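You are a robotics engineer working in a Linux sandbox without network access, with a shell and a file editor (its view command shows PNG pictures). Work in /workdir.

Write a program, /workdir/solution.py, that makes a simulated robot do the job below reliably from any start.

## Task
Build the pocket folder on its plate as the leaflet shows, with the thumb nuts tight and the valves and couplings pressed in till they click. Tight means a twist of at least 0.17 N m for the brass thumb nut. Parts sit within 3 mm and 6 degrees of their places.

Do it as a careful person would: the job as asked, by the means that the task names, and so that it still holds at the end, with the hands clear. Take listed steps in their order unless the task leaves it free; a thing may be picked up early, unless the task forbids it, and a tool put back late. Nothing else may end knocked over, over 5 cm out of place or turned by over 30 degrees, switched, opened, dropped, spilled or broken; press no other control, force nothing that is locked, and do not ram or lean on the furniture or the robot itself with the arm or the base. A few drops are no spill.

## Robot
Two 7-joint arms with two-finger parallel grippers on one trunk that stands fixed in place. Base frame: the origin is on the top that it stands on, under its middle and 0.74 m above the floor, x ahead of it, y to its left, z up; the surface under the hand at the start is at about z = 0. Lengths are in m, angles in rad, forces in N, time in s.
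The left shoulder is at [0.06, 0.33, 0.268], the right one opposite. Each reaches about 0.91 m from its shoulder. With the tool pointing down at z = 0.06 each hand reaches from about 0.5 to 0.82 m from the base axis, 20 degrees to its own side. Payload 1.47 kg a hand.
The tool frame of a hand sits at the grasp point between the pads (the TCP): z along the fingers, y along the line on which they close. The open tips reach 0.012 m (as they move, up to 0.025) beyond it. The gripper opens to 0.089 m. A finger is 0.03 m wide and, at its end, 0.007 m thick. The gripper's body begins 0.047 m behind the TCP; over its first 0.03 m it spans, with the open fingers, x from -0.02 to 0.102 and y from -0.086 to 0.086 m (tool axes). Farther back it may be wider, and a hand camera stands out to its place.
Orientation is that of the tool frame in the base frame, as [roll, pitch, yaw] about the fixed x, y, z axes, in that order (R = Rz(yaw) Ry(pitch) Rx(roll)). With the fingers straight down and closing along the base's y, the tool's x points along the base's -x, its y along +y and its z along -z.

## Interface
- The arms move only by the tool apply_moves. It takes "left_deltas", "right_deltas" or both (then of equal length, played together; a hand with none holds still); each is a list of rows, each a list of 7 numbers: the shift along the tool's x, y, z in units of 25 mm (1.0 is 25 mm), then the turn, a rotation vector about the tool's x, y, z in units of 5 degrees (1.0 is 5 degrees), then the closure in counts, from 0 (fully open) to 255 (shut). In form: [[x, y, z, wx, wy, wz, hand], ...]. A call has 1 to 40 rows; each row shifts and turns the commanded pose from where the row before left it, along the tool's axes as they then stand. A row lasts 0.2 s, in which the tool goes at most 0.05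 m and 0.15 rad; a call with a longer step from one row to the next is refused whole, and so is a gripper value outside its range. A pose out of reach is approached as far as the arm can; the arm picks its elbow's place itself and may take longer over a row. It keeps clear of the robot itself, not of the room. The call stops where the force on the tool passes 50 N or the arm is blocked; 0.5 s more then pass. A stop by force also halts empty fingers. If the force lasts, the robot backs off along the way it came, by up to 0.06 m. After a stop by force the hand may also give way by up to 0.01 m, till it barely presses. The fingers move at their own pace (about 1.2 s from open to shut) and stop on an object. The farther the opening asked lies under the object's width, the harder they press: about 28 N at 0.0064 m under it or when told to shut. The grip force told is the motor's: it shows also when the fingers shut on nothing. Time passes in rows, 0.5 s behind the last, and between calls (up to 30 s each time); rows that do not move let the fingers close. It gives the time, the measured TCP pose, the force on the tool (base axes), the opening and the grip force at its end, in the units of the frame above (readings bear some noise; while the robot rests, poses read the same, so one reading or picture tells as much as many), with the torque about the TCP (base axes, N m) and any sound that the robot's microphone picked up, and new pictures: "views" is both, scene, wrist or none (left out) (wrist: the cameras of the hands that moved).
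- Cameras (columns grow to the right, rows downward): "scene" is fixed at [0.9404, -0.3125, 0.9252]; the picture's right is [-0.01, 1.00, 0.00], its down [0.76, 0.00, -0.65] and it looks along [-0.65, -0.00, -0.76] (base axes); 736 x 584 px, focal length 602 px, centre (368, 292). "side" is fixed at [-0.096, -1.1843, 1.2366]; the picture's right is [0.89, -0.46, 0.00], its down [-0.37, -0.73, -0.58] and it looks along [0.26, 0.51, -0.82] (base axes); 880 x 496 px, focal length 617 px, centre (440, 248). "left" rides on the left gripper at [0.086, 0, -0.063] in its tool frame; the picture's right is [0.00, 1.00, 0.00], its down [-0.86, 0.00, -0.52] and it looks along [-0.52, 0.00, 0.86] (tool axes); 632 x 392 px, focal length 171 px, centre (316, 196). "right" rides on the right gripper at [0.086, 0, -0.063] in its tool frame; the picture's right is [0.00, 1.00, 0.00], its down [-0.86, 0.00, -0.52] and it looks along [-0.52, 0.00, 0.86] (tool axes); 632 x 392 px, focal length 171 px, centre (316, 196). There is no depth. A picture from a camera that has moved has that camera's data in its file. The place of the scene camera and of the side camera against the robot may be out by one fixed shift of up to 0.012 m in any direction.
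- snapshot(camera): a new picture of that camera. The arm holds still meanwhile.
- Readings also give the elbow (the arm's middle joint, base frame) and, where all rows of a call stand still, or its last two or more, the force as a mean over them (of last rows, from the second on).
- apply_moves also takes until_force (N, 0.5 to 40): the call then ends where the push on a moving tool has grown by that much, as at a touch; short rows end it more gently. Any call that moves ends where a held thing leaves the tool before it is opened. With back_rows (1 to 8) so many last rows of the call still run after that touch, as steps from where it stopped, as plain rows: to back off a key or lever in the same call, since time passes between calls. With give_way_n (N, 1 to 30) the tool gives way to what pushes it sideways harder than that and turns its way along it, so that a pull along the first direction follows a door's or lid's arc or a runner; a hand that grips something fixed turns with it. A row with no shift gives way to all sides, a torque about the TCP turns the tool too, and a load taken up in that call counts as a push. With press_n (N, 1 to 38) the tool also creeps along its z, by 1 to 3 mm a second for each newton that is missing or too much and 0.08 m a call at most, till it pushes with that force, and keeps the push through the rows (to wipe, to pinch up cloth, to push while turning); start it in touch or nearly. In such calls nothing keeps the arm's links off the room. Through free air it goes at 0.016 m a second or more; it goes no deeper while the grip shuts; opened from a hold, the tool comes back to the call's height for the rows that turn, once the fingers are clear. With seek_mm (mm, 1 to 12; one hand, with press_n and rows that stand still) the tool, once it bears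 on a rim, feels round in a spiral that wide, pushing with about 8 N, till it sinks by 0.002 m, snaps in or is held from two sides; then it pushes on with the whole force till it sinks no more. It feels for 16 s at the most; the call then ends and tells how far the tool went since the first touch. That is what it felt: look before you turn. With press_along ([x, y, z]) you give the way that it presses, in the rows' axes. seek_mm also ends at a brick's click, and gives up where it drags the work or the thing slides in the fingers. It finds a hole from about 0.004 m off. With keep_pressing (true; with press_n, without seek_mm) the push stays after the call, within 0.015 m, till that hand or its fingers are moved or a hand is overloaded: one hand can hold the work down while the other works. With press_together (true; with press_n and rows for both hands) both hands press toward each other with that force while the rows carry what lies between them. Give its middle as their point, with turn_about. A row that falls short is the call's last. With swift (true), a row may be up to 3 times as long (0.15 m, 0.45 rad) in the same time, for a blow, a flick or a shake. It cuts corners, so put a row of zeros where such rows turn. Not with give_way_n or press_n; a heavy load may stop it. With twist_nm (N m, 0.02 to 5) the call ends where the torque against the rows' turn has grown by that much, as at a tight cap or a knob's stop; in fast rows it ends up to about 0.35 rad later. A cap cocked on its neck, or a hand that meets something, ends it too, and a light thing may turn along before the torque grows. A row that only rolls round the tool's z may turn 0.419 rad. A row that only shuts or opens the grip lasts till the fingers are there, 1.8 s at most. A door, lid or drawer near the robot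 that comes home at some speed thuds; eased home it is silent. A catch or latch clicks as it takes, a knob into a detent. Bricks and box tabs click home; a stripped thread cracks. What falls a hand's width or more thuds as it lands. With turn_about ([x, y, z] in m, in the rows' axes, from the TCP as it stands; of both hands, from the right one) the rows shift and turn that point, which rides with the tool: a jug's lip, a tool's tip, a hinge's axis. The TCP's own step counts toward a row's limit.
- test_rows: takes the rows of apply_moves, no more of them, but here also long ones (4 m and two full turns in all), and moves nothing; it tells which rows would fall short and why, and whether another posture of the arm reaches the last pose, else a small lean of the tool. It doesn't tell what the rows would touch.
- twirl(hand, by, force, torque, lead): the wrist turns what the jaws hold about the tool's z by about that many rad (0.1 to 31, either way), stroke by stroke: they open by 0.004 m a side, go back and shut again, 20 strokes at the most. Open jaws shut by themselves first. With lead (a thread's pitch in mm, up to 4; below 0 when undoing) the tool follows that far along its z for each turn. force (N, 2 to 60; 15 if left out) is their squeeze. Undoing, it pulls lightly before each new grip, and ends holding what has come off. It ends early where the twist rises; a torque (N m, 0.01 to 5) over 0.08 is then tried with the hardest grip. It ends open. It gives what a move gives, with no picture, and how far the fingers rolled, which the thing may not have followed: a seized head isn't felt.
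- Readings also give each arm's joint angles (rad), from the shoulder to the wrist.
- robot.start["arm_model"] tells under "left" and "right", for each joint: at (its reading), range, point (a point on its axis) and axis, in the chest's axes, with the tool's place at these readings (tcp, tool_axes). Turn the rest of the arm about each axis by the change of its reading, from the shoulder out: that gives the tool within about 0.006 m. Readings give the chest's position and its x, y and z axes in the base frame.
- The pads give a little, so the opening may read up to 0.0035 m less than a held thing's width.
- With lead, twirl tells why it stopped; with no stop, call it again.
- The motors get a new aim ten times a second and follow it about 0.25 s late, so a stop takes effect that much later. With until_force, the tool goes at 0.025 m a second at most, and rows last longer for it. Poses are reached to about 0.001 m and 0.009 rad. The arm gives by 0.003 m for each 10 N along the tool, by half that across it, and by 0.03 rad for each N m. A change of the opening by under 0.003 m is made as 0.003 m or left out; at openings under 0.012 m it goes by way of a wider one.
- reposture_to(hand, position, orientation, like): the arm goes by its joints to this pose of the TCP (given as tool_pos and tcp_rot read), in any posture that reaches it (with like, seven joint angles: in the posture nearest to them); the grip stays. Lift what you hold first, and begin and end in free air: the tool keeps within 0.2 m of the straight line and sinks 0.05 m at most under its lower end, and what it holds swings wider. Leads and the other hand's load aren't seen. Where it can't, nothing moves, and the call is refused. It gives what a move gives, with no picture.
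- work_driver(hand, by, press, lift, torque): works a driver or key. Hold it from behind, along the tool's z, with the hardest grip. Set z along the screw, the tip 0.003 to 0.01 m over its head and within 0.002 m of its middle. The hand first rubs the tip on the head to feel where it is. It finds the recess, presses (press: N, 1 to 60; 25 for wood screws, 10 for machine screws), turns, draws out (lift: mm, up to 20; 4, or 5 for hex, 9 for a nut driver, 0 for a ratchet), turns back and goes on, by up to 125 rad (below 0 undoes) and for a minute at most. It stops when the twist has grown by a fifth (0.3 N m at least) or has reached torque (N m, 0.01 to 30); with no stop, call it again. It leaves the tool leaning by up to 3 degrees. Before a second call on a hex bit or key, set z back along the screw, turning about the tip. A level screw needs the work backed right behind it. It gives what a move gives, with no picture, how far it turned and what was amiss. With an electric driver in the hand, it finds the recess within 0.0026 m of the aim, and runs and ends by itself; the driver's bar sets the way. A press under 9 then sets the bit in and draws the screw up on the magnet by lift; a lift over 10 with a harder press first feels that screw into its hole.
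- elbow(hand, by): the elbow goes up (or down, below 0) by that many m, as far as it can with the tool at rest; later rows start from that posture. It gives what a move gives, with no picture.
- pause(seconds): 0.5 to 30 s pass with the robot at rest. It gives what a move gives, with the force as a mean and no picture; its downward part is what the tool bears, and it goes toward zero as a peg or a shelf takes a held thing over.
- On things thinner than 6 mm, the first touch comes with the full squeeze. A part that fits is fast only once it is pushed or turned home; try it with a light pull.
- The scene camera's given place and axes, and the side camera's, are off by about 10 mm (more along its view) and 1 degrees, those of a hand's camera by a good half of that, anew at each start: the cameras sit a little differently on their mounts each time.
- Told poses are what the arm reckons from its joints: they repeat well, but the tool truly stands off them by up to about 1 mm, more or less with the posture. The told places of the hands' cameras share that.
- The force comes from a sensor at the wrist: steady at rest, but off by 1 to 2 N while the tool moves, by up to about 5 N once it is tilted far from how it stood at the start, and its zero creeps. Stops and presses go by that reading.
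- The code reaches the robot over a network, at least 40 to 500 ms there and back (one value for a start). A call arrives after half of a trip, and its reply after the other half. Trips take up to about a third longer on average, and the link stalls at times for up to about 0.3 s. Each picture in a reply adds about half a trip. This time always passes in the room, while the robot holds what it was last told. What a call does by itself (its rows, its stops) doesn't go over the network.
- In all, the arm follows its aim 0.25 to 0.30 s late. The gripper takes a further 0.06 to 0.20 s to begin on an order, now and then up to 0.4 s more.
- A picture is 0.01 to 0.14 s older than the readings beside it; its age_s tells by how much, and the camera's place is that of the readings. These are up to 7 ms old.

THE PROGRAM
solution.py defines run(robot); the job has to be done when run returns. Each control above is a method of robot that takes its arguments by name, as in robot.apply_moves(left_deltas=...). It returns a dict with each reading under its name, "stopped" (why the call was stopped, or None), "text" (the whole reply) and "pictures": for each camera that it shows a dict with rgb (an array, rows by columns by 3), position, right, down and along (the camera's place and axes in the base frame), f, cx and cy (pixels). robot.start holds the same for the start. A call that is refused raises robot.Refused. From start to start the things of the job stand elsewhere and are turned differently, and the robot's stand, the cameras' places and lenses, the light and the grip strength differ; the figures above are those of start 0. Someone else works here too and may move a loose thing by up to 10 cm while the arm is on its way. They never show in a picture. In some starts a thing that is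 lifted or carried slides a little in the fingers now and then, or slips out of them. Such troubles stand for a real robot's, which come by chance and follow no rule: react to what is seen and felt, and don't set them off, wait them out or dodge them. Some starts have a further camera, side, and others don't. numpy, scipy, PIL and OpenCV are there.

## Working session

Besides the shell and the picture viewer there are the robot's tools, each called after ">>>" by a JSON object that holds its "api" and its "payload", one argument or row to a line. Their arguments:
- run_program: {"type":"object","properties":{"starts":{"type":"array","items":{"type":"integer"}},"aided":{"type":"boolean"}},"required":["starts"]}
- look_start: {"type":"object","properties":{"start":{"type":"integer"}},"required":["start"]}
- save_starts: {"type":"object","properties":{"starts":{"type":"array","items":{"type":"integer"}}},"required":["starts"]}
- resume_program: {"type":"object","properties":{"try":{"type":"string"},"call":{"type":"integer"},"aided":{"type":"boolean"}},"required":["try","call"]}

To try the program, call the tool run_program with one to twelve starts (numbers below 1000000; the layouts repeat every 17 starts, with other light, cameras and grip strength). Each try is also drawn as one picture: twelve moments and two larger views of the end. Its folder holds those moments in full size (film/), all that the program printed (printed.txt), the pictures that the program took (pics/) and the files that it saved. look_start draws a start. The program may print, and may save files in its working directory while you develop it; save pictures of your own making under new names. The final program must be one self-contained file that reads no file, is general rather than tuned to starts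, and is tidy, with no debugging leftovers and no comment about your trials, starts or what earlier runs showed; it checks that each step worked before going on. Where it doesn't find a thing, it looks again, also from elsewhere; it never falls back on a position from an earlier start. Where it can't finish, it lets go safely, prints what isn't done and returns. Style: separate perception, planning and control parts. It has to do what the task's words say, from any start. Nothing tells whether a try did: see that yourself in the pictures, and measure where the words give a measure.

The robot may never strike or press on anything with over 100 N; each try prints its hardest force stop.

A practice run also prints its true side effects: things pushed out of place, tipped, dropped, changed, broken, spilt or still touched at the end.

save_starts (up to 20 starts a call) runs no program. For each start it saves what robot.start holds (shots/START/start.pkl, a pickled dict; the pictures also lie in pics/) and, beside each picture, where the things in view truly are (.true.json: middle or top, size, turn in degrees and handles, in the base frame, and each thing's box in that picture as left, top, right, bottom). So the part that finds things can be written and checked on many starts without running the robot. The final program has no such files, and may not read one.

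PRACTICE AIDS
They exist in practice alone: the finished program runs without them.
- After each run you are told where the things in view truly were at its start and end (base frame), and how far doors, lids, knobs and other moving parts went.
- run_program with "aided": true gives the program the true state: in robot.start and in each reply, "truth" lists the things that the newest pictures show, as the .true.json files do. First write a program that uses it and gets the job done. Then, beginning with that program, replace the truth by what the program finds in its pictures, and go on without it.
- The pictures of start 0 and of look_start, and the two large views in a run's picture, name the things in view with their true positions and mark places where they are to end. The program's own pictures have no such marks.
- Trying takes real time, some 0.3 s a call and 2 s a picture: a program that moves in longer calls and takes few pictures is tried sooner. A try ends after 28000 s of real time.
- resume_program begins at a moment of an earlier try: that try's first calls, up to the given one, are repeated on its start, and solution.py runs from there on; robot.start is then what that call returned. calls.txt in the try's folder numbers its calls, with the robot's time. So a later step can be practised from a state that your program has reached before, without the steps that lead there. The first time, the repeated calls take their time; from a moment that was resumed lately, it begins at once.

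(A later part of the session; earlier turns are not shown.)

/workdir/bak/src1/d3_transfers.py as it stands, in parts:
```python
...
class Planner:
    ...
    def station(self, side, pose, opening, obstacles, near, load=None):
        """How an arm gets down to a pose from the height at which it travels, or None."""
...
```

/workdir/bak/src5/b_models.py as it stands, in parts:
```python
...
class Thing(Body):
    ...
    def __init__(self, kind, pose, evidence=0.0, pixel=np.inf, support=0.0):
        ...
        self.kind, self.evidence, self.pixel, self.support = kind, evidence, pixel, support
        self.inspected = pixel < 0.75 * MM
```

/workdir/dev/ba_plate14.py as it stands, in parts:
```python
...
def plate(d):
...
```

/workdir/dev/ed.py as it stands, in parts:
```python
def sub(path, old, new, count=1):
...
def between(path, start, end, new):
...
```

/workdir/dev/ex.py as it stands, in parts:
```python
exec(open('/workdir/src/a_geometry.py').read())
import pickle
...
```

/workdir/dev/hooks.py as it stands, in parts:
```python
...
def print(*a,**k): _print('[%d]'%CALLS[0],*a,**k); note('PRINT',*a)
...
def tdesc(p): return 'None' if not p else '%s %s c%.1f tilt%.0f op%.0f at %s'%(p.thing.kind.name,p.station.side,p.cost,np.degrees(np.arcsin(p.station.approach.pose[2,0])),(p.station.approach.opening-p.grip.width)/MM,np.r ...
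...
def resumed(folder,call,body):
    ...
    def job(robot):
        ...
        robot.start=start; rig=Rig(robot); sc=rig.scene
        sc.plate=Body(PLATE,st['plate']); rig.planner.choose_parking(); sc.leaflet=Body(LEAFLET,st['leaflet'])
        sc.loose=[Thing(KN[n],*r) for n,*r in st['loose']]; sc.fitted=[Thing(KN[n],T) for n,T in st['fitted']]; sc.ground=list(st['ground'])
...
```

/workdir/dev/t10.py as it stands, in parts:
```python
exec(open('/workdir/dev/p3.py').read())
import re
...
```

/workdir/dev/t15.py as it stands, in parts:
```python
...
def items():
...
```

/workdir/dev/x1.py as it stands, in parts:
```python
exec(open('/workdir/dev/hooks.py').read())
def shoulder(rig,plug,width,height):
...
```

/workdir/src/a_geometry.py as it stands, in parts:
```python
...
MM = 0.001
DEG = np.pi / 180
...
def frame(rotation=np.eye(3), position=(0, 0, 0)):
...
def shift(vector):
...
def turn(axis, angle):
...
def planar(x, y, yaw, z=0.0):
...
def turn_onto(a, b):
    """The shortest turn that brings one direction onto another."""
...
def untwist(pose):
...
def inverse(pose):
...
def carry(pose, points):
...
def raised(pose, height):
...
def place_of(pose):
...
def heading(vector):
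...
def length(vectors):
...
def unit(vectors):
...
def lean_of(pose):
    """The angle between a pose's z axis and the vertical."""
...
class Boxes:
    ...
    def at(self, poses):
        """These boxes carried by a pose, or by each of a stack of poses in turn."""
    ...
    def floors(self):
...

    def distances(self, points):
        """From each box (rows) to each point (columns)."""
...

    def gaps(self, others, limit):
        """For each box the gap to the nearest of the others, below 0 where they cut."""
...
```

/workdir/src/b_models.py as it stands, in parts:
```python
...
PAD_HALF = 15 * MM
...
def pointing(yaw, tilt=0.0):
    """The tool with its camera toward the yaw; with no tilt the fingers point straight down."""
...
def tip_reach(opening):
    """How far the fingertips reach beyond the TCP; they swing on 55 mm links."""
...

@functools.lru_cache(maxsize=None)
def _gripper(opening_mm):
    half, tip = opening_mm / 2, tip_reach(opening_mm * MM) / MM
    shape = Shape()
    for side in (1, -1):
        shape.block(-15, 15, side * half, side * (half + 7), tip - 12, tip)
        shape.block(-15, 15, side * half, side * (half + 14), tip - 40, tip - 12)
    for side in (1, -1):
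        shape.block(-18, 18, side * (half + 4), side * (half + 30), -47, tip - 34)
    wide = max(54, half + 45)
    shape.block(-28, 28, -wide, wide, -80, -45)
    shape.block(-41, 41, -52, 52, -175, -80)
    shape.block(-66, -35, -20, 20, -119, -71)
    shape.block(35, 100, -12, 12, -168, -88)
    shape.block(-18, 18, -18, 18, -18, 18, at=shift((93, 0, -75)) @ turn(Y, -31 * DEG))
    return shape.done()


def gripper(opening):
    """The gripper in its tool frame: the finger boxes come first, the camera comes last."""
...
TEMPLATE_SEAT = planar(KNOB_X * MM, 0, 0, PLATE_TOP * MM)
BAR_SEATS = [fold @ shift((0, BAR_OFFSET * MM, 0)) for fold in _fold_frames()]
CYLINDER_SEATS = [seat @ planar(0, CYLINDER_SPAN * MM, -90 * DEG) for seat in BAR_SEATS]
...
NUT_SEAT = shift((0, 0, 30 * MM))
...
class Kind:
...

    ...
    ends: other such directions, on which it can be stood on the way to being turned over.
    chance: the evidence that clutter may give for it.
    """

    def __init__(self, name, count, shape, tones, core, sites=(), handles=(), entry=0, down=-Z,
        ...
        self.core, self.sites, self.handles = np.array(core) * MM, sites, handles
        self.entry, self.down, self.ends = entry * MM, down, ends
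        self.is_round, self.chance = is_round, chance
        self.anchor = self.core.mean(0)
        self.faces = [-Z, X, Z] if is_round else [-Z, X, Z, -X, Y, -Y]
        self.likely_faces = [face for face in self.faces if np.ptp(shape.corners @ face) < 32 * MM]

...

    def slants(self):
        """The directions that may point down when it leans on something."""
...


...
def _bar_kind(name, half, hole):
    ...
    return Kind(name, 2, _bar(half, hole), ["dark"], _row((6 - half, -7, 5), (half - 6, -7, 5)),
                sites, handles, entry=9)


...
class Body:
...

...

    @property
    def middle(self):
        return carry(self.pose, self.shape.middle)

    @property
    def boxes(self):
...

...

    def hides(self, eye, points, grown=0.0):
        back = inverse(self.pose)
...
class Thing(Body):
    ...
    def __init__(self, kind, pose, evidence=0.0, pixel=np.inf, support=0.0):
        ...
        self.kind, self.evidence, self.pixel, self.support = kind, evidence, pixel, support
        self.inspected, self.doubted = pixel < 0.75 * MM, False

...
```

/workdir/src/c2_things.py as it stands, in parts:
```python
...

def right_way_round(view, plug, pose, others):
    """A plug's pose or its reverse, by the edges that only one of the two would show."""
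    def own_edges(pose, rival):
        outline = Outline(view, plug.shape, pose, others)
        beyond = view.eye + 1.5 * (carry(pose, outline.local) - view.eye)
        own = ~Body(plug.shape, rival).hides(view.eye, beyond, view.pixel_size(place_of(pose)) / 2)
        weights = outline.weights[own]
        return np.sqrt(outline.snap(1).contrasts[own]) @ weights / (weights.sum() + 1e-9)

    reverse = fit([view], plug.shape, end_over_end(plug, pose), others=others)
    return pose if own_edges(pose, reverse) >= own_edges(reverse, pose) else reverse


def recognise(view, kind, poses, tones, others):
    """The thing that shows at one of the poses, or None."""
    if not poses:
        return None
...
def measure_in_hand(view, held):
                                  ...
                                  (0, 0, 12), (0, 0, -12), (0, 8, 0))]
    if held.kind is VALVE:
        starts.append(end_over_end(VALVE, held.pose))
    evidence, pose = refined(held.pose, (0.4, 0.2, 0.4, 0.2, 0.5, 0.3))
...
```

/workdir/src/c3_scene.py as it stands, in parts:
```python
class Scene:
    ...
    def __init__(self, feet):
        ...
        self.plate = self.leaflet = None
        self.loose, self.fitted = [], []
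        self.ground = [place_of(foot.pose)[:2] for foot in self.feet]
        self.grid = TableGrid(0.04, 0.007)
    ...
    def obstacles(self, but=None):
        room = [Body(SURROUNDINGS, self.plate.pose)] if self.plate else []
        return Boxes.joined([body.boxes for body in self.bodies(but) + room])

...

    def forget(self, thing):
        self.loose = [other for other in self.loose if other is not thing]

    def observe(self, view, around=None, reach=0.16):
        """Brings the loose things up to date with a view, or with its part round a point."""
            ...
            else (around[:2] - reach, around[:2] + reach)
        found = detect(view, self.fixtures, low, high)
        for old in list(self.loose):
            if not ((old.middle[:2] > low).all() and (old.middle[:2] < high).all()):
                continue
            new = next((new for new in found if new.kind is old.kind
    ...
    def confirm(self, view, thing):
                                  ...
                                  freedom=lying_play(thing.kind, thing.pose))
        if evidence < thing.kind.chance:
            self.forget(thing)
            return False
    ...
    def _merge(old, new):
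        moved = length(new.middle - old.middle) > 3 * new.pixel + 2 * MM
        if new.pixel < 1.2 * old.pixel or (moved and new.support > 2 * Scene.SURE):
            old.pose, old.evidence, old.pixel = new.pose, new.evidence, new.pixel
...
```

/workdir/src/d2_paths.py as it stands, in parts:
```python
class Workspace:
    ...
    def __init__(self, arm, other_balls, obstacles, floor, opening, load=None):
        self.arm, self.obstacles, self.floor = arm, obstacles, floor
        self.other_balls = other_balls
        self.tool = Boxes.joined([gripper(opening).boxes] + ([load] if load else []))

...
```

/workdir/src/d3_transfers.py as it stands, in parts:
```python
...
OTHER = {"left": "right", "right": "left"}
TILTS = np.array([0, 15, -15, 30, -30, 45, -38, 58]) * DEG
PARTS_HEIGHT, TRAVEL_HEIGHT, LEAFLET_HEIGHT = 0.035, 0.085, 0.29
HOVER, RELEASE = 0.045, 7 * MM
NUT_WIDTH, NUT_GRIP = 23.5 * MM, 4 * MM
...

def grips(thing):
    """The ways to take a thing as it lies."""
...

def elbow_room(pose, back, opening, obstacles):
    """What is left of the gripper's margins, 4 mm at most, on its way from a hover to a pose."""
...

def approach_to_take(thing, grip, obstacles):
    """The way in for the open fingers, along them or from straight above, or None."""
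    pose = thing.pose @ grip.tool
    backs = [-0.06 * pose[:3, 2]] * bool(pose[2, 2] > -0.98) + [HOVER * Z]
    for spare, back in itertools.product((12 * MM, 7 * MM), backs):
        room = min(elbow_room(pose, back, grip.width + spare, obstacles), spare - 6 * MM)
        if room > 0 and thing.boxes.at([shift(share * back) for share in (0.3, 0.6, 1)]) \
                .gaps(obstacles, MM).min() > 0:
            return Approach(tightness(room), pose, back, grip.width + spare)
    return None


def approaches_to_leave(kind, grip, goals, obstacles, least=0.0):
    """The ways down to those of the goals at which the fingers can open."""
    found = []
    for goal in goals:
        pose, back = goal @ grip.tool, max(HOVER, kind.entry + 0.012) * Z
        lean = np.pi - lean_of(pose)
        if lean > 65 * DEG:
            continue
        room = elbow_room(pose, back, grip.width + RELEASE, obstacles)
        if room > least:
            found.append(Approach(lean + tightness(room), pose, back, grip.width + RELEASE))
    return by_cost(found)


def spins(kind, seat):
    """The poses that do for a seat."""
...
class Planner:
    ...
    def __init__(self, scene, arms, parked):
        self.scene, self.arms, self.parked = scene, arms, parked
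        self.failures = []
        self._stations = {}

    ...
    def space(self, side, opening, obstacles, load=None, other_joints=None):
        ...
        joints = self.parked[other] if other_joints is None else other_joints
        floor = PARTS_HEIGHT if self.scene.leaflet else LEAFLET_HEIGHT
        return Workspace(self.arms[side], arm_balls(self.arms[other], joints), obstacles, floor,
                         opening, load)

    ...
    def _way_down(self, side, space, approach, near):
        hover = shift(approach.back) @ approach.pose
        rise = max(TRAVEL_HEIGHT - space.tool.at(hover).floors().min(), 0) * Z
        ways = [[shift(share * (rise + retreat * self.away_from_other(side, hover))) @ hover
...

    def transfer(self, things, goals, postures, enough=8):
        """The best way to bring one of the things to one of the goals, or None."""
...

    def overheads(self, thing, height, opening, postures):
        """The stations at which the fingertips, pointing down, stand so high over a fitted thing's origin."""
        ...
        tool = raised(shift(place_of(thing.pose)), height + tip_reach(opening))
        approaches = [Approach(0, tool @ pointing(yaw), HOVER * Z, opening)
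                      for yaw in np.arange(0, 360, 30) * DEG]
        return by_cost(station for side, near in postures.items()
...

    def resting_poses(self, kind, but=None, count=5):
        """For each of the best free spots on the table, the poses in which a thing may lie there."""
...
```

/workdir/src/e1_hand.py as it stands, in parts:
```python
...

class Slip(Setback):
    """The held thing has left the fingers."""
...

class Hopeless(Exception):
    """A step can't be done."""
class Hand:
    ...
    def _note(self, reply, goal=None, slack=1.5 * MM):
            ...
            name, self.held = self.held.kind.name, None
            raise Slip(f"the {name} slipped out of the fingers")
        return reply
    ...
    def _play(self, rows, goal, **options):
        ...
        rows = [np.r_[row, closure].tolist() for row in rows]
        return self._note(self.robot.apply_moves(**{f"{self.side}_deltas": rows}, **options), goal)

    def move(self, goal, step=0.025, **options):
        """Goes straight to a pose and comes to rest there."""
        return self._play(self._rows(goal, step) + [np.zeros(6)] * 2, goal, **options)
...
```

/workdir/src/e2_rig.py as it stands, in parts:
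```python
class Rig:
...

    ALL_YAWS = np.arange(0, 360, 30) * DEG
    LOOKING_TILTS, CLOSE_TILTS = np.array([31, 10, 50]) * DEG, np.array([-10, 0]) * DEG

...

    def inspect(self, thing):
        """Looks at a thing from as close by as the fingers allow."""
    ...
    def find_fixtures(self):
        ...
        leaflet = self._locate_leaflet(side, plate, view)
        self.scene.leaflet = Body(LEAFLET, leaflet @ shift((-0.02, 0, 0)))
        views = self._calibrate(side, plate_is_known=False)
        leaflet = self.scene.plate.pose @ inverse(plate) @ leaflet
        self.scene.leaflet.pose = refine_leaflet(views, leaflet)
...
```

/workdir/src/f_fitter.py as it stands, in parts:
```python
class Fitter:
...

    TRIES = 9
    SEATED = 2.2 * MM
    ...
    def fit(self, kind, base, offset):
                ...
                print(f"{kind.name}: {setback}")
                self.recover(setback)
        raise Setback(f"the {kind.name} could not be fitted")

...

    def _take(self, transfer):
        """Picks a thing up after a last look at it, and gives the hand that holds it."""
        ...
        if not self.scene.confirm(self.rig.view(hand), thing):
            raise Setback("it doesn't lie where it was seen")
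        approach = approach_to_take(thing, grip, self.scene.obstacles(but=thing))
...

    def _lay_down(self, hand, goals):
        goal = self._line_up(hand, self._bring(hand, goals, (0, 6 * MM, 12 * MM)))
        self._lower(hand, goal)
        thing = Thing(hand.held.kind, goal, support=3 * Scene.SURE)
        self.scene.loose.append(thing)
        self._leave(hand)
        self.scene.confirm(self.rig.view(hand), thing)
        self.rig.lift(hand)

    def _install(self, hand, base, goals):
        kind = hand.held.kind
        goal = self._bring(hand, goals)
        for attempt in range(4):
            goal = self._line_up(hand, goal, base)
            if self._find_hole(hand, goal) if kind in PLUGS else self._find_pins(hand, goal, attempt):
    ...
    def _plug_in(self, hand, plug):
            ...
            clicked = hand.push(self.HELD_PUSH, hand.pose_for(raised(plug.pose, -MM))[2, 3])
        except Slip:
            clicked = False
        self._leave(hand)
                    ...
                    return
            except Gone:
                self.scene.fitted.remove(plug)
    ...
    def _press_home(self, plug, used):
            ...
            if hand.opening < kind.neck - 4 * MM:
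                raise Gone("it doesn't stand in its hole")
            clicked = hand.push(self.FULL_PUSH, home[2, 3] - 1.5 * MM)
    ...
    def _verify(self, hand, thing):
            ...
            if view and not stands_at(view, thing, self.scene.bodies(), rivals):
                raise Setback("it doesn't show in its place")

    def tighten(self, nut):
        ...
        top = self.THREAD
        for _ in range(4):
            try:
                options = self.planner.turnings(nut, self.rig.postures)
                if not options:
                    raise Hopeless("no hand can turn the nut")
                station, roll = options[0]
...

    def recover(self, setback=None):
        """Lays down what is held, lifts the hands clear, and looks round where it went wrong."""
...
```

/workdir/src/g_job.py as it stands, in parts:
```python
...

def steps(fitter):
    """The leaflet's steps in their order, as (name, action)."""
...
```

```bash
cd /workdir && cat > /tmp/e1.py <<'E'
exec(open('/workdir/dev/ed.py').read())
# ---- models
sub('b_models.py','''    def slants(self):''','''    def rests(self, down):
        """The poses in which it rests so; a round thing on its side may be spun anyhow."""
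        spun = np.arange(0, 360, 30 if self.is_round and abs(down[2]) < 0.5 else 360) * DEG
        return [self.resting(down) @ turn(Z, angle) for angle in spun]

    def slants(self):''')
sub('b_models.py','sites, handles, entry=9)','sites, handles, entry=9, ends=[Y])')
sub('b_models.py','self.inspected, self.doubted = pixel < 0.75 * MM, False','self.inspected = pixel < 0.75 * MM')
sub('b_models.py','''    def hides(self, eye, points, grown=0.0):''','''    @property
    def top(self):
        return carry(self.pose, self.shape.corners)[:, 2].max()

    def hides(self, eye, points, grown=0.0):''')
# ---- things
between('c2_things.py','def right_way_round','def recognise','''def right_way_round(view, plug, pose, others):
    """A plug's pose or its reverse.  A valve is judged by the edges that only one of the two shows."""
    def merit(pose, rival):
        outline = Outline(view, plug.shape, pose, others)
        if plug is not VALVE:
            return outline.evidence()
        beyond = view.eye + 1.5 * (carry(pose, outline.local) - view.eye)
        own = ~Body(plug.shape, rival).hides(view.eye, beyond, view.pixel_size(place_of(pose)) / 2)
        weights = outline.weights[own]
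        return np.sqrt(outline.snap(1).contrasts[own]) @ weights / (weights.sum() + 1e-9)

    reverse = fit([view], plug.shape, end_over_end(plug, pose), others=others)
    return pose if merit(pose, reverse) >= merit(reverse, pose) else reverse


''')
sub('c2_things.py','''    if evidence > kind.chance and outline.share > 0.55 \\''','''    if kind in PLUGS and abs(unit(view.eye - thing.middle) @ pose[:3, 2]) > 0.55:
        thing.inspected = False
    if evidence > kind.chance and outline.share > 0.55 \\''')
sub('c2_things.py','''    if held.kind is VALVE:
        starts.append(end_over_end(VALVE, held.pose))''','''    if held.kind in PLUGS:
        starts.append(end_over_end(held.kind, held.pose))''')
# ---- scene
sub('c3_scene.py','''        self.loose, self.fitted = [], []
''','''        self.loose, self.fitted, self.suspects = [], [], []
''')
sub('c3_scene.py','''self.bodies(but) + room])''','''self.bodies(but) + self.suspects + room])''')
sub('c3_scene.py','''    def observe(self, view, around=None, reach=0.16):''','''    def adopt(self, thing):
        """Takes in a thing that is known for certain, in place of what seemed to lie there."""
        core = lambda body: carry(body.pose, body.kind.core)
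        self.loose = [other for other in self.loose if thing.boxes.distances(core(other)).min() > 0
                      and other.boxes.distances(core(thing)).min() > 0] + [thing]
        thing.inspected, thing.support = True, max(thing.support, 10 * self.SURE)

    def observe(self, view, around=None, reach=0.16):''')
sub('c3_scene.py','''        found = detect(view, self.fixtures, low, high)
        for old in list(self.loose):
            if not ((old.middle[:2] > low).all() and (old.middle[:2] < high).all()):
                continue''','''        amiss = [thing for thing in self.loose if not thing.lies_as_usual]
        found = detect(view, self.fixtures + amiss, low, high)
        for old in list(self.loose):
            if old in amiss or not ((old.middle[:2] > low).all() and (old.middle[:2] < high).all()):
                continue''')
sub('c3_scene.py','''        if new.pixel < 1.2 * old.pixel or (moved and new.support > 2 * Scene.SURE):''','''        sharper = new.pixel < 1.2 * old.pixel and new.inspected >= old.inspected
        if sharper or (moved and new.support > 2 * Scene.SURE):''')
sub('c3_scene.py','''        if evidence < thing.kind.chance:
            self.forget(thing)''','''        if evidence < thing.kind.chance * (1 if thing.lies_as_usual else 0.75):
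            self.forget(thing)''')
# ---- transfers
sub('d3_transfers.py','''PARTS_HEIGHT, TRAVEL_HEIGHT, LEAFLET_HEIGHT = 0.035, 0.085, 0.29
HOVER, RELEASE = 0.045, 7 * MM''','''PARTS_HEIGHT, STRAY_HEIGHT, TRAVEL_HEIGHT, LEAFLET_HEIGHT = 0.035, 0.053, 0.085, 0.29
HOVER, RELEASE, DROP = 0.045, 7 * MM, 4 * MM
MOST_LEAN, MOST_ROLL = 65 * DEG, 27 * DEG''')
between('d3_transfers.py','def grips(thing)','def elbow_room','''def level_axes(across, down):
    """The tool's axes when it closes along a direction and points down as well as it can."""
    ahead = unit(np.cross(across, down))
    return frame(np.column_stack([ahead, across, np.cross(ahead, across)]))


def cuts(shape, opening, tools):
    """Whether the gripper would cut a shape at one of these poses in the shape's frame."""
    return gripper(opening).boxes.at(tools).distances(np.vstack([shape.points, shape.corners])).min() == 0


def grips(thing):
    """The ways to take a thing that lies about as usual."""
    for site in thing.kind.sites if thing.lean < 30 * DEG else ():
        point, width = np.multiply(site.point, MM), site.width * MM
        deepest = min(site.deepest * MM, carry(thing.kind.resting(thing.kind.down), point)[2] - 1.5 * MM)
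        shares = (0, 0.5, -0.5, 1, -1) if site.reach > 5 else (0,)
        for sign, tilt, share in itertools.product((1, -1), TILTS, shares):
            level = shift(point) @ level_axes(sign * np.array(site.axis), thing.kind.down)
            sunk = min(site.depth * MM + PAD_HALF * abs(np.sin(tilt)), deepest)
            tool = level @ shift(share * site.reach * MM * X) @ turn(Y, tilt) \\
                @ shift(-pad_point(tilt, sunk, tip_reach(width)))
            if not cuts(thing.shape, width + 2 * MM, tool):
                yield Grip(site.cost + 2 * abs(tilt) + 0.6 * abs(share), tool, width)


def holds(patch, centre, tip):
    """Places for the TCP at which the pads cover part of a patch, and how poorly they hold there.

    All points are in the tool's axes.  A wide contact near the thing's centre holds best.
    """
    (x0, _, z0), (x1, _, z1) = patch.min(0), patch.max(0)
    places = np.array([(x, patch[0, 1], z - tip) for x in np.arange(x0 - 12 * MM, x1 + 12 * MM, 2 * MM)
                       for z in np.arange(z0 + 3 * MM, min(z1 + 10 * MM, z0 + 45 * MM), 1.5 * MM)])
    x, _, z = np.moveaxis(patch - places[:, None], 2, 0)
    covered = (np.abs(x) < PAD_HALF - 2 * MM) & (z < tip - 2 * MM) & (z > tip - 0.025)
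    places, covered = places[covered.sum(1) > 1], covered[covered.sum(1) > 1]
    shares = covered / covered.sum(1, keepdims=True)
    middles = shares @ patch
    spreads = np.sqrt((shares * length(patch - middles[:, None]) ** 2).sum(1))
    return places, (6 * MM + 0.3 * length(middles - centre)) / (spreads + MM)


def free_grips(thing, rests):
    """The ways to take a thing however it lies, such that it can be set down in one of the rests."""
    lying = raised(thing.pose, -thing.floor * (thing.floor < 3 * MM))
    for handle, sign, tilt in itertools.product(thing.kind.handles, (1, -1), np.arange(-6, 9) * 7.5 * DEG):
        axes = level_axes(sign * np.array(handle.axis), thing.down) @ turn(Y, tilt)
        fitting = [rest for rest in rests if is_workable(rest @ axes)]
        if abs(thing.down @ handle.axis) > (0.2 if thing.kind.is_round else 0.72) or not fitting:
            continue
        width = handle.width * MM
        patch = np.unique(list(itertools.product(*np.linspace(handle.low, handle.high, 13).T)), axis=0) * MM
        places, costs = holds(carry(inverse(axes), patch), carry(inverse(axes), thing.kind.centre),
                              tip_reach(width))

        def is_clear(pose):
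            lowest = gripper(width).boxes.at(pose @ axes).floors().min()
            return lowest + places @ (pose @ axes)[2, :3] > 1.5 * MM

        costs[~(is_clear(lying) & np.any([is_clear(rest) for rest in fitting], 0))] = np.inf
        for _ in range(8):
            if costs.min(initial=np.inf) < 6:
                best = costs.argmin()
                tool = axes @ shift(places[best])
                blocked = cuts(thing.shape, width + 2 * MM, tool)
                if not blocked:
                    yield Grip(costs[best] + abs(tilt), tool, width)
                costs[length(places - places[best]) < (3 if blocked else 7) * MM] = np.inf


def is_workable(tool):
    """Whether the tool points down enough, with its fingers side by side."""
    return -tool[2, 2] > np.cos(MOST_LEAN) and abs(tool[2, 1]) < np.sin(MOST_ROLL)


def way_stations(thing):
    """The directions that may be down next as a thing is turned to lie as usual, the best first."""
    kind = thing.kind
    toward = untwist(turn_onto(kind.down, thing.down))[3:]
    downs = [kind.down] + [carry(turn(unit(toward), 25 * DEG), kind.down)] * int(thing.lean > 60 * DEG)
    return downs + kind.ends + [max(kind.faces, key=lambda face: face @ thing.down)]


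''')
between('d3_transfers.py','def approach_to_take','def spins','''def approach_to_take(thing, grip, obstacles):
    """The way in for the open fingers, along them or from straight above, or None."""
    pose = thing.pose @ grip.tool
    backs = [-0.06 * pose[:3, 2]] * bool(pose[2, 2] > -0.98) + [HOVER * Z]
    for spare, back in itertools.product((12 * MM, 7 * MM), backs):
        room = min(elbow_room(pose, back, grip.width + spare, obstacles), spare - 6 * MM)
        steps = np.array([shift(share * back) for share in (0.15, 0.3, 0.6, 1)])
        if room > 0 and not cuts(thing.shape, grip.width + spare, inverse(thing.pose) @ steps @ pose) \\
                and thing.boxes.at(steps).gaps(obstacles, MM).min() \\
                > min(thing.boxes.gaps(obstacles, MM).min(), 0) - 0.5 * MM:
            return Approach(tightness(room), pose, back, grip.width + spare)
    return None


def approaches_to_leave(kind, grip, goals, obstacles, least=0.0):
    """The ways down to those of the goals at which the fingers can open."""
    found = []
    for pose in filter(is_workable, np.array(goals) @ grip.tool):
        back = max(HOVER, kind.entry + 0.012) * Z
        room = elbow_room(pose, back, grip.width + RELEASE, obstacles)
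        if room > least:
            found.append(Approach(np.pi - lean_of(pose) + tightness(room), pose, back, grip.width + RELEASE))
    return by_cost(found)[:26]


''')
sub('d3_transfers.py','''        self.failures = []
''','''        self.failures, self.floor = [], LEAFLET_HEIGHT
''')
sub('d3_transfers.py','''        floor = PARTS_HEIGHT if self.scene.leaflet else LEAFLET_HEIGHT
        return Workspace(self.arms[side], arm_balls(self.arms[other], joints), obstacles, floor,
                         opening, load)''','''        return Workspace(self.arms[side], arm_balls(self.arms[other], joints), obstacles, self.floor,
                         opening, load)''')
sub('d3_transfers.py','''        rise = max(TRAVEL_HEIGHT - space.tool.at(hover).floors().min(), 0) * Z''','''        top = space.load.at(approach.pose).tops().max() if space.load else 0
        rise = max(max(TRAVEL_HEIGHT, top) - space.tool.at(hover).floors().min(), 0) * Z''')
sub('d2_paths.py','''        self.other_balls = other_balls
''','''        self.other_balls, self.load = other_balls, load
''')
sub('a_geometry.py','''    def distances(self, points):''','''    def tops(self):
        return 2 * self.poses[:, 2, 3] - self.floors()

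    def distances(self, points):''')
sub('b_models.py','''        self.anchor = self.core.mean(0)
''','''        self.anchor = self.core.mean(0)
        self.centre = np.average(shape.boxes.poses[:, :3, 3], 0, shape.boxes.halves.prod(1))
''')
between('d3_transfers.py','    def transfer(self','    def overheads','''    def transfer(self, options, goals, postures, enough=8):
        """The best way to bring a thing to one of the goals, or None; options are things with grips."""
        self._stations.clear()
        around = {thing: self.scene.obstacles(but=thing) for thing in options}
        found = []
        for _, grip, thing in by_cost((grip.cost, grip, thing)
                                      for thing, grips in options.items() for grip in grips):
            if len(found) >= enough or any(plan.cost < grip.cost + 1 for plan in found):
                break
            obstacles, load = around[thing], thing.shape.boxes.at(inverse(grip.tool))
            start = approach_to_take(thing, grip, obstacles)
            ends = start and approaches_to_leave(thing.kind, grip, goals, obstacles)
            for side, near in postures.items() if ends else ():
                take = self._station(side, start, load, obstacles, near)
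                leave = take and self._stations_for(side, ends, load, obstacles, take.joints)
                if leave:
                    found.append(Transfer(grip.cost + take.cost + leave[0].cost, thing, grip, take, goals))
        return by_cost(found)[0] if found else None

''')
between('d3_transfers.py','    def resting_places' if False else '    def resting_poses',None,'''    def resting_places(self, kind, down, but=None, count=5):
        """For each of the best free spots on the table, the frames there in which a thing may rest."""
        points, room = self.scene.free_spots(but)
        reach = np.min([np.abs(length(points[:, :2] - arm.shoulder[:2]) - 0.4)
                        for arm in self.arms.values()], 0)
        score = np.minimum(room - kind.shape.radius, 0.1) - 0.25 * reach \\
            - 0.05 * length(points - place_of(self.scene.plate.pose))
        boxes, obstacles = kind.shape.boxes.at(kind.resting(down)), self.scene.obstacles(but)
        for index in np.argsort(-score)[:150]:
            places = [planar(*points[index, :2], yaw) for yaw in np.arange(0, 360, 30) * DEG]
            places = [place for place in places if count and score[index] > -np.inf
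                      and boxes.at(place).gaps(obstacles, 0.02).min() > 0.01]
            if places:
                score[length(points - points[index]) < 0.1] = -np.inf
                count -= 1
                yield places

    def _relay(self, thing, ways, down, onward, postures, worth=np.inf, drop=0.0):
        """A transfer that lays a thing where the onward way costs less than worth, or None.

        The thing may be let go so far above the table.
        """
        kind, obstacles = thing.kind, self.scene.obstacles(but=thing)
        options = {thing: [grip for grip in ways if approach_to_take(thing, grip, obstacles)]}

        def to(places, enough):
            goals = [place @ rest for place in places for rest in kind.rests(down)]
            plan = self.transfer(options, [raised(goal, drop) for goal in goals], postures, enough)
            return plan and plan._replace(goals=goals)

        for places in self.resting_places(kind, down, but=thing) if options[thing] else ():
            if to(places, 1):
                ranked = by_cost((onward(Thing(kind, place @ kind.resting(down))), place) for place in places)
                ranked = [place for cost, place in ranked if cost < worth]
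                for count in (2, len(ranked)) if ranked else ():
                    plan = to(ranked[:count], 4)
                    if plan and plan.cost < worth:
                        return plan
        return None

    def _cost(self, thing, ways, goals, postures):
        plan = self.transfer({thing: ways}, goals, postures, 2)
        return plan.cost if plan else np.inf

    def _shortcut(self, things, goals, postures):
        """The straight transfer, or a relay where there is none or it is awkward."""
        straight = self.transfer({thing: list(grips(thing)) for thing in things}, goals, postures)
        if straight and straight.cost < self.AWKWARD:
            return straight
        plans = (self._relay(thing, grips(thing), thing.kind.down,
                             lambda laid: self._cost(laid, grips(laid), goals, postures),
                             postures, straight.cost - 1.5 if straight else np.inf) for thing in things)
        return next(filter(None, plans), straight)

    def _righting(self, thing, postures):
        """A transfer that lays a thing in the open, as it usually lies or on the way to that."""
        kind = thing.kind
        for down in way_stations(thing):
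            standing = Thing(kind, kind.resting(down))
            usual = [raised(rest, DROP) for rest in kind.rests(kind.down)]
            further = list(free_grips(standing, usual)) if any(down is end for end in kind.ends) else []

            def onward(laid):
                goals = [planar(*laid.middle[:2], yaw) @ rest for rest in usual
                         for yaw in np.arange(0, 360, 30) * DEG]
                return self._cost(laid, further, goals, postures) if further else 0

            ways = free_grips(thing, [raised(rest, DROP) for rest in kind.rests(down)])
            plan = self._relay(thing, ways, down, onward, postures, drop=DROP)
            if plan:
                return plan
        return None

    def next_transfer(self, things, goals, postures):
        """The next move that brings one of the things toward a goal; what lies amiss comes first."""
        groups = [[thing] for thing in things if not thing.lies_as_usual]
        for group in groups + [[thing for thing in things if thing.lies_as_usual]]:
            plan = self._shortcut(group, goals, postures) \\
                or next(filter(None, (self._righting(thing, postures) for thing in group)), None)
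            if plan:
                return plan
        return None
''')
E
python /tmp/e1.py; cat dev/p3.py
```

```text
# offline planning over surveyed worlds
exec(open('/workdir/dev/rl.py').read())
def tdesc(p): return 'None' if not p else '%s c%.1f tilt%.0f op%.0f at %s'%(p.station.side,p.cost,np.degrees(np.arcsin(p.station.approach.pose[2,0])),(p.station.approach.opening-p.grip.width)/MM,np.round(p.thing.middle,3))
ORDER_=[(TEMPLATE,None,TEMPLATE_SEAT)]+[(k,None,s) for k,s in zip((LONG_BAR,SHORT_BAR,SHORT_BAR,LONG_BAR),BAR_SEATS)]+[(CYLINDER,None,s) for s in CYLINDER_SEATS]+[(NUT,5+i,NUT_SEAT) for i in range(4)]+[(VALVE,5+i,VALVE_SEAT) for i in range(4)]+[(MANIFOLD,None,MANIFOLD_SEAT),(RED_COUPLING,17,RED_SEAT),(GREEN_COUPLING,17,GREEN_SEAT)]
def world(d):
    L=pickle.load(open(d+'/log.pkl','rb')); sts=[v['state'] for v in L['views'] if '_take' in v['tag']]; sc,arms=scene_of(L,sts[0] if sts else L['end'])
    pl=Planner(sc,arms,{s:np.array([0,0,0,1.5,0,1.5,0.]) for s in SIDES}); pl.choose_parking(); return sc,pl
if __name__=='__main__':
  for d in sys.argv[1:]:
    sc,pl=world(d); post=dict(pl.parked); T0=time.time(); k=d[-2:]; rel=0
    for kind,base,seat in ORDER_:
        S=(sc.plate if base is None else sc.fitted[base]).pose@seat; goals=spins(kind,S); t=time.time(); txt=''; p=None
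        things=sc.sure(kind)
        if not things: txt='missing'
        else:
            p=pl.transfer(things,goals,post)
            if not p:
                p=pl.relay(things,goals,post)
                if p:
                    rel+=1; txt='RELAY '+tdesc(p)+' -> '; st=pl.placings(p.station.side,Thing(kind,inverse(p.grip.tool)),p.grip.width,p.goals,p.station.joints)[0]
                    p.thing.pose=st.approach.pose@inverse(p.grip.tool); p=pl.transfer(things,goals,post)
            if p: txt+=tdesc(p); sc.loose.remove(p.thing); post=dict(pl.parked); post[p.station.side]=p.station.joints
            else: txt+='NO PLAN '+str([np.round(t_.middle,3) for t_ in things]); sc.loose.remove(things[0])
        sc.fitted.append(Thing(kind,S))
        if kind is NUT:
            o=pl.turnings(sc.fitted[-1],post)
            if not o or o[0][1]<0.7: txt+=' NO GOOD TURN '+str([(s.side,round(s.cost,1),r) for s,r in o[:2]])
        if os.environ.get('V') or 'NO' in txt or (p and p.cost>8) or time.time()-t>20: print(k,kind.name,txt,'%.1fs'%(time.time()-t),flush=True)
    print(k,'relays',rel,'total %.0f'%(time.time()-T0),flush=True)
```

```bash
cd /workdir && cat > /tmp/e2.py <<'E'
exec(open('/workdir/dev/ed.py').read())
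between('d3_transfers.py','def grips(thing)','def holds','''@functools.lru_cache(maxsize=None)
def usual_grips(kind):
    """The ways to take a thing that lies as usual."""
    grips = []
    for site, sign, tilt in itertools.product(kind.sites, (1, -1), TILTS):
        point, width = np.multiply(site.point, MM), site.width * MM
        level = shift(point) @ level_axes(sign * np.array(site.axis), kind.down)
        sunk = min(site.depth * MM + PAD_HALF * abs(np.sin(tilt)), site.deepest * MM,
                   carry(kind.resting(kind.down), point)[2] - 1.5 * MM)
        for share in (0, 0.5, -0.5, 1, -1) if site.reach > 5 else (0,):
            tool = level @ shift(share * site.reach * MM * X) @ turn(Y, tilt) \\
                @ shift(-pad_point(tilt, sunk, tip_reach(width)))
            if not cuts(kind.shape, width + 2 * MM, tool):
                grips.append(Grip(site.cost + 2 * abs(tilt) + 0.6 * abs(share), tool, width))
    return grips


''')
between('d3_transfers.py','def way_stations','def elbow_room','''def way_stations(thing):
    """The directions that may be down next as a thing is turned to lie as usual, the best first.

    With each goes whether it is only worth taking if the last step can follow from there.
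    """
    kind = thing.kind
    yield kind.down, False
    if thing.lean > 60 * DEG:
        yield carry(turn(unit(untwist(turn_onto(kind.down, thing.down))[3:]), 25 * DEG), kind.down), False
        yield from ((end, True) for end in kind.ends)
    if thing.lean > 30 * DEG:
        yield max(kind.faces, key=lambda face: face @ thing.down), False


''')
between('d3_transfers.py','    def _shortcut','    def next_transfer','''    def _onward(self, things, goals, postures):
        """For things that lie about as usual the straight transfer, or else a relay."""
        straight = self.transfer({thing: usual_grips(thing.kind) for thing in things}, goals, postures)
        if straight and straight.cost < self.AWKWARD:
            return straight
        plans = (self._relay(thing, usual_grips(thing.kind), thing.kind.down,
                             lambda laid: self._cost(laid, usual_grips(laid.kind), goals, postures),
                             postures, straight.cost - 1.5 if straight else np.inf) for thing in things)
        return next(filter(None, plans), straight)

    def _righting(self, thing, postures):
        """A transfer that lays a thing in the open, as it usually lies or on the way to that."""
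        kind = thing.kind
        usual = [raised(rest, DROP) for rest in kind.rests(kind.down)]
        for down, goes_on in way_stations(thing):
            further = list(free_grips(Thing(kind, kind.resting(down)), usual)) if goes_on else []

            def onward(laid):
                goals = [planar(*laid.middle[:2], yaw) @ rest for rest in usual for yaw in ALL_YAWS]
                return self._cost(laid, further, goals, postures) if goes_on else 0

            grips = free_grips(thing, [raised(rest, DROP) for rest in kind.rests(down)])
            plan = self._relay(thing, grips, down, onward, postures, drop=DROP)
            if plan:
                return plan
        return None

''')
sub('d3_transfers.py','''            plan = self._shortcut(group, goals, postures) \\''','''            plan = self._onward([thing for thing in group if thing.lean < 30 * DEG], goals, postures) \\''')
s=open('/workdir/src/d3_transfers.py').read().replace('np.arange(0, 360, 30) * DEG','ALL_YAWS').replace('ways, down, onward','grips, down, onward').replace('for grip in ways if','for grip in grips if').replace('def _cost(self, thing, ways,','def _cost(self, thing, grips,').replace('{thing: ways}','{thing: grips}')
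s=s.replace('TILTS = np.array','ALL_YAWS = np.arange(0, 360, 30) * DEG\nTILTS = np.array',1)
s=s.replace('''        approaches = [Approach(0, tool @ pointing(yaw), HOVER * Z, opening)
                      for yaw in ALL_YAWS]''','''        approaches = [Approach(0, tool @ pointing(yaw), HOVER * Z, opening) for yaw in ALL_YAWS]''')
open('/workdir/src/d3_transfers.py','w').write(s)
# ---- hand
between('e1_hand.py','class Slip(Setback)','class Hopeless','''class Lost(Setback):
    """A part is not where it should be and may lie anyhow; the guess tells where it was left."""

    def __init__(self, message, guess=None):
        super().__init__(message)
        self.guess = guess


''')
sub('e1_hand.py','raise Slip(','raise Lost(')
sub('e1_hand.py','''        return self._note(self.robot.apply_moves(**{f"{self.side}_deltas": rows}, **options), goal)''','''        try:
            return self._note(self.robot.apply_moves(**{f"{self.side}_deltas": rows}, **options), goal)
        except self.robot.Refused as refusal:
            raise Setback(f"a move was refused: {refusal}") from refusal''')
# ---- rig
sub('e2_rig.py','''    ALL_YAWS = np.arange(0, 360, 30) * DEG
''','')
sub('e2_rig.py','''        self.scene.leaflet = Body(LEAFLET, leaflet @ shift((-0.02, 0, 0)))
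''','''        self.scene.leaflet = Body(LEAFLET, leaflet @ shift((-0.02, 0, 0)))
        self.planner.floor = PARTS_HEIGHT
''')
s=open('/workdir/src/e2_rig.py').read()+'''
    def retrieve(self, kind, known, guess=None, radius=0.2):
        """Looks farther and farther round the last spot for a part that is none of the known ones."""
        scene, tried, best = self.scene, [], None
        self.planner.floor = STRAY_HEIGHT
        for guess in itertools.chain([guess] if guess else [], self._stray_guesses(kind, known, radius)):
            if all(length(guess.middle - middle) > 0.4 * kind.shape.radius for middle in tried):
                tried.append(guess.middle)
                thing = self._examine(guess, scene.fixtures + known)
                best = max(filter(None, (best, thing)), key=lambda each: each.evidence, default=None)
                if len(tried) > 15 or (best and best.evidence > kind.proof):
                    break
        self.planner.floor = PARTS_HEIGHT
        if best and best.evidence > kind.proof - 0.12:
            scene.adopt(best)

    def _stray_guesses(self, kind, known, radius):
        """Looks here and there, and yields what might be the part: the best guesses first."""
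        scene, spot, poor = self.scene, self.last_spot * (1, 1, 0), []
        scene.forget_seen()
        for count in range(1, 25):
            view = spot is not None and self.look_at(spot, 0.21)
            if view:
                scene.observe(view)
                known[:] = [thing for thing in known if thing in scene.loose]
                yield from [thing for thing in scene.loose if thing.kind is kind and thing not in known]
                guesses = strays(view, kind, scene.plate, scene.fixtures + known)
                good = [guess for guess in guesses[:2] if guess.evidence > kind.proof - 0.1]
                poor += guesses[len(good):]
                yield from good
            if count % 4 == 1:
                poor.sort(key=lambda guess: length(guess.middle - self.last_spot) / 3 - guess.evidence)
                yield from poor[:2]
                del poor[:2]
            spot = scene.next_spot(self.last_spot, radius * (1 + count / 12), SIDES[self.active])

    def _examine(self, guess, others):
        """Looks at a guessed thing from three sides; gives the thing that fits the views best, or None."""
        first = heading(self.hands[self.active].pose[:3, 0])
        self.scene.suspects = [guess]
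        views = [self.look_at(guess.middle, 0.17, tilts=np.array([0, 10, 25]) * DEG,
                              yaws=first + (side + np.array([0, -25, 25, -50, 50])) * DEG)
                 for side in (0, 120, 240)]
        self.scene.suspects = []
        views = [view for view in views if view]
        return examine(views, guess.kind, guess.middle, self.scene.plate, others) if views else None
'''
open('/workdir/src/e2_rig.py','w').write(s)
sub('b_models.py','''    chance: the evidence that clutter may give for it.
''','''    chance: the evidence that clutter may give for it.
    proof: the evidence that leaves no doubt when it is sought in any pose in close views.
''')
sub('b_models.py','''        self.is_round, self.chance = is_round, chance
''','''        self.is_round, self.chance, self.proof = is_round, chance, 0.43 + 0.3 * chance
''')
# ---- fitter
between('f_fitter.py','    TRIES = 9','    def _take','''    TRIES = 14
    SEATED = 2.2 * MM
    THREAD, PITCH, TIGHT = 6 * MM, 1 * MM, 0.25
    MOUTH, DETENT = 3.5 * MM, 4.7 * MM
    NUDGE, HELD_PUSH, FULL_PUSH = 9, 24, 41

    def __init__(self, rig):
        self.rig, self.scene, self.planner = rig, rig.scene, rig.planner

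    def fit(self, kind, base, offset):
        """Brings a part of a kind to its seat on a base, and gives it as it sits there."""
        for _ in range(self.TRIES):
            goals = spins(kind, base.pose @ offset)
            transfer = self._plan(kind, goals)
            known = [thing for thing in self.scene.certain() if thing is not transfer.thing]
            try:
                hand = self._take(transfer)
                if transfer.goals is goals:
                    return self._install(hand, base, goals)
                self._lay_down(hand, transfer.goals)
            except Setback as setback:
                print(f"{kind.name}: {setback}")
                lost = self.clear_hands() or setback
                if isinstance(lost, Lost):
                    self.rig.retrieve(kind, known, lost.guess)
                else:
                    self.rig.look_round()
        raise Hopeless(f"a {kind.name} could not be fitted")

    def _plan(self, kind, goals):
        """The next transfer; where there is none, it looks for more parts, each time more closely."""
        rig, scene = self.rig, self.scene
        rig.search([kind], rig.last_spot, enough=len(scene.at_hand(kind)))
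        for height in (0.24, 0.19, None, None):
            transfer = self.planner.next_transfer(scene.sure(kind), goals, rig.postures)
            if transfer:
                return transfer
            self.planner.failures.clear()
            scene.forget_seen()
            if len(scene.sure(kind)) == scene.wanted(kind):
                for thing in scene.sure(kind):
                    rig.retrieve(kind, [other for other in scene.certain() if other is not thing], thing)
            elif height:
                rig.search([kind], rig.last_spot, height=height, enough=len(scene.sure(kind)) + 1)
            else:
                rig.retrieve(kind, scene.certain(), radius=0.4)
        raise Hopeless(f"no {kind.name} was found that can be taken")

''')
sub('f_fitter.py','''            raise Setback("it doesn't lie where it was seen")''','''            raise (Setback if thing.lies_as_usual else Lost)("it doesn't lie where it was seen")''')
between('f_fitter.py','    def _lay_down','    def _install','''    def _lay_down(self, hand, goals):
        kind = hand.held.kind
        goal = self._line_up(hand, self._bring(hand, goals, (0, DROP, 2 * DROP, 3 * DROP)))
        self._lower(hand, goal)
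        thing = Thing(kind, unspun(kind, settled(Thing(kind, goal), self.scene.plate)))
        self.scene.adopt(thing)
        self._leave(hand)
        shows = self.scene.confirm(self.rig.view(hand), thing)
        self.rig.lift(hand, max(TRAVEL_HEIGHT, thing.top + 0.02))
        if not shows:
            raise Lost("it doesn't show where it was laid", thing)

''')
sub('f_fitter.py','''        for attempt in range(4):
            goal = self._line_up''','''        for attempt in range(2 if kind in PLUGS else 3):
            goal = self._line_up''')
sub('f_fitter.py','''        except Slip:
            clicked = False''','''        except Lost:
            clicked = False''')
sub('f_fitter.py','except Gone:','except Lost:')
sub('f_fitter.py','''raise Gone("it doesn't stand in its hole")''','''raise Lost("it doesn't stand in its hole")''')
sub('f_fitter.py','''                raise Setback("it doesn't show in its place")''','''                raise Lost("it doesn't show in its place", thing)''')
sub('f_fitter.py','''                self.recover(setback)
        raise Hopeless("a thumb nut''','''                self.clear_hands()
        raise Hopeless("a thumb nut''')
between('f_fitter.py','    def recover',None,'''    def clear_hands(self):
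        """Lays down what is held and lifts the hands clear; gives the loss if that goes wrong."""
        self.rig.last_spot = place_of(self.rig.hands[self.rig.active].pose)
        for hand in self.rig.hands.values():
            try:
                self.rig.lift(hand)
                if hand.held:
                    self._put_away(hand)
            except Lost as lost:
                print(lost)
                self.rig.last_spot = place_of(hand.pose)
                self.clear_hands()
                return lost
        return None

    def _put_away(self, hand):
        """Lays the held thing in the open, as usual if it can; else it is set down where it is."""
        kind = hand.held.kind
        for down in [kind.down] + kind.ends + kind.likely_faces:
            for places in self.planner.resting_places(kind, down):
                try:
                    return self._lay_down(hand, [place @ rest for place in places for rest in kind.rests(down)])
                except Lost:
                    raise
                except Setback:
                    self.rig.lift(hand)
        hand.touch(raised(hand.aim, -Body(kind.shape, hand.load_pose).floor))
        guess = Thing(kind, hand.load_pose)
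        self._leave(hand)
        raise Lost(f"the {kind.name} had to be set down where it was", guess)
''')
sub('b_models.py','self.is_round, self.chance, self.proof','self.is_round, self.chance, self.proof')
sub('b_models.py','''entry * MM, down, ends''','''entry * MM, down, list(ends)''')
sub('c3_scene.py','''    def forget(self, thing):''','''    def certain(self):
        return [thing for kind in KINDS for thing in self.at_hand(kind) if thing.support > self.SURE]

    def forget(self, thing):''')
sub('e2_rig.py','''    def inspect(self, thing):''','''    def look_round(self):
        view = self.look_at(self.last_spot * (1, 1, 0), 0.2)
        if view:
            self.scene.observe(view)

    def inspect(self, thing):''')
between('g_job.py','def steps',None,'''# A step names the part, its seat, and the earlier step whose part bears that seat.
Step = namedtuple("Step", "name kind seat base", defaults=[None])

STEPS = [Step("the template", TEMPLATE, TEMPLATE_SEAT)]
STEPS += [Step(f"bar {i + 1}", kind, BAR_SEATS[i])
          for kind, i in ((LONG_BAR, 0), (LONG_BAR, 3), (SHORT_BAR, 1), (SHORT_BAR, 2))]
STEPS += [Step(f"cylinder {i + 1}", CYLINDER, seat) for i, seat in enumerate(CYLINDER_SEATS)]
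STEPS += [Step(f"thumb nut {i + 1}", NUT, seat @ NUT_SEAT) for i, seat in enumerate(CYLINDER_SEATS)]
STEPS += [Step(f"valve {i + 1}", VALVE, VALVE_SEAT, f"cylinder {i + 1}") for i in range(4)]
STEPS += [Step("the manifold", MANIFOLD, MANIFOLD_SEAT),
          Step("the red coupling", RED_COUPLING, RED_SEAT, "the manifold"),
          Step("the green coupling", GREEN_COUPLING, GREEN_SEAT, "the manifold")]


def run(robot):
    rig = Rig(robot)
    fitter, done = Fitter(rig), {}
    try:
        rig.find_fixtures()
        rig.search(KINDS, rig.scene.plate.middle)
        for step in STEPS:
            thing = fitter.fit(step.kind, done.get(step.base, rig.scene.plate), step.seat)
            if step.kind is NUT:
                fitter.tighten(thing)
            done[step.name] = thing
    except (Setback, Hopeless) as trouble:
        print(f"Stopped: {trouble}.")
    try:
        fitter.clear_hands()
        for hand in rig.hands.values():
            rig.park(hand)
    except Setback as setback:
        print(f"The arms stay where they are: {setback}.")
    missing = [step.name for step in STEPS if step.name not in done]
    print(f"Not done: {', '.join(missing)}." if missing else "The folder is built.")
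''')
sub('/workdir/dev/p3.py','pl.choose_parking(); return','pl.choose_parking(); pl.floor=PARTS_HEIGHT; return')
between('/workdir/dev/p3.py','            p=pl.transfer(things','            if p: txt+=tdesc','''            for _ in range(4):
                p=pl.next_transfer(things,goals,post)
                if not p or p.goals is goals: break
                rel+=1; txt+='RELAY '+tdesc(p)+' -> '; relocate(pl,p)
''')
sub('/workdir/dev/p3.py',"if __name__","""def relocate(pl,p):
    kind=p.thing.kind; pl.scene.loose.remove(p.thing)
    for lee in (0,DROP,2*DROP):
        st=pl.placings(p.station.side,Thing(kind,inverse(p.grip.tool)),p.grip.width,[raised(g,lee) for g in p.goals],p.station.joints)
        if st: break
    p.thing.pose=unspun(kind,settled(Thing(kind,st[0].approach.pose@inverse(p.grip.tool)),pl.scene.plate)); pl.scene.loose.append(p.thing)
if __name__""")
sub('/workdir/dev/hooks.py','rig.planner.choose_parking(); sc.leaflet','rig.planner.choose_parking(); rig.planner.floor=PARTS_HEIGHT; sc.leaflet')
E
python /tmp/e2.py; ls runs | grep -E "^02[3-9]" | tr '\n' ' '; export OMP_NUM_THREADS=1; V=1 python dev/p3.py runs/029_start43
```

```text
023_start43 023_start44 023_start45 023_start46 023_start47 023_start48 023_start49 023_start50 024_start44 025_start43 025_start44 025_start45 025_start46 025_start47 025_start48 026_start46 027_start46 028_start44 029_start36 029_start43 029_start44 029_start45 029_start46 029_start47 029_start48 029_start53 43 template left c0.9 tilt-0 op12 at [0.386 0.405 0.012] 0.1s
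43 long bar left c5.6 tilt-0 op12 at [0.047 0.515 0.013] 0.2s
43 short bar left c2.2 tilt-0 op12 at [0.527 0.566 0.013] 0.3s
43 short bar right c2.9 tilt-15 op12 at [0.13  0.231 0.013] 0.5s
43 long bar left c5.5 tilt-0 op12 at [0.231 0.389 0.013] 0.2s
43 cylinder left c1.4 tilt0 op12 at [ 0.095 -0.133  0.015] 0.1s
43 cylinder right c2.2 tilt0 op12 at [ 0.32  -0.203  0.015] 0.1s
43 cylinder left c1.5 tilt-0 op12 at [ 0.345 -0.293  0.014] 0.1s
43 cylinder right c5.9 tilt-30 op12 at [0.117 0.035 0.015] 0.3s
43 thumb nut left c1.8 tilt-0 op12 at [ 0.176 -0.126  0.007] 0.5s
43 thumb nut right c0.9 tilt-0 op12 at [ 0.538 -0.091  0.007] 0.4s
43 thumb nut right c3.1 tilt0 op12 at [ 0.289 -0.391  0.007] 0.4s
43 thumb nut right c5.2 tilt-0 op12 at [ 0.228 -0.415  0.007] 0.4s
43 valve RELAY left c5.0 tilt45 op12 at [ 0.364 -0.475  0.007] -> left c4.7 tilt58 op12 at [0.44  0.439 0.007] 6.6s
43 valve RELAY left c1.0 tilt-0 op12 at [ 0.259 -0.228  0.007] -> left c4.2 tilt58 op12 at [0.44  0.439 0.007] 4.3s
43 valve NO PLAN [array([ 0.294, -0.1  ,  0.007])] 0.3s
43 valve missing 0.0s
43 manifold left c0.7 tilt0 op12 at [0.333 0.581 0.011] 0.0s
43 red coupling RELAY left c2.1 tilt-0 op12 at [ 0.38  -0.153  0.009] -> left c5.4 tilt58 op12 at [0.44  0.48  0.009] 6.0s
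43 green coupling RELAY left c1.4 tilt0 op12 at [ 0.576 -0.146  0.009] -> left c5.1 tilt58 op12 at [0.44  0.48  0.009] 6.7s
43 relays 4 total 28
```

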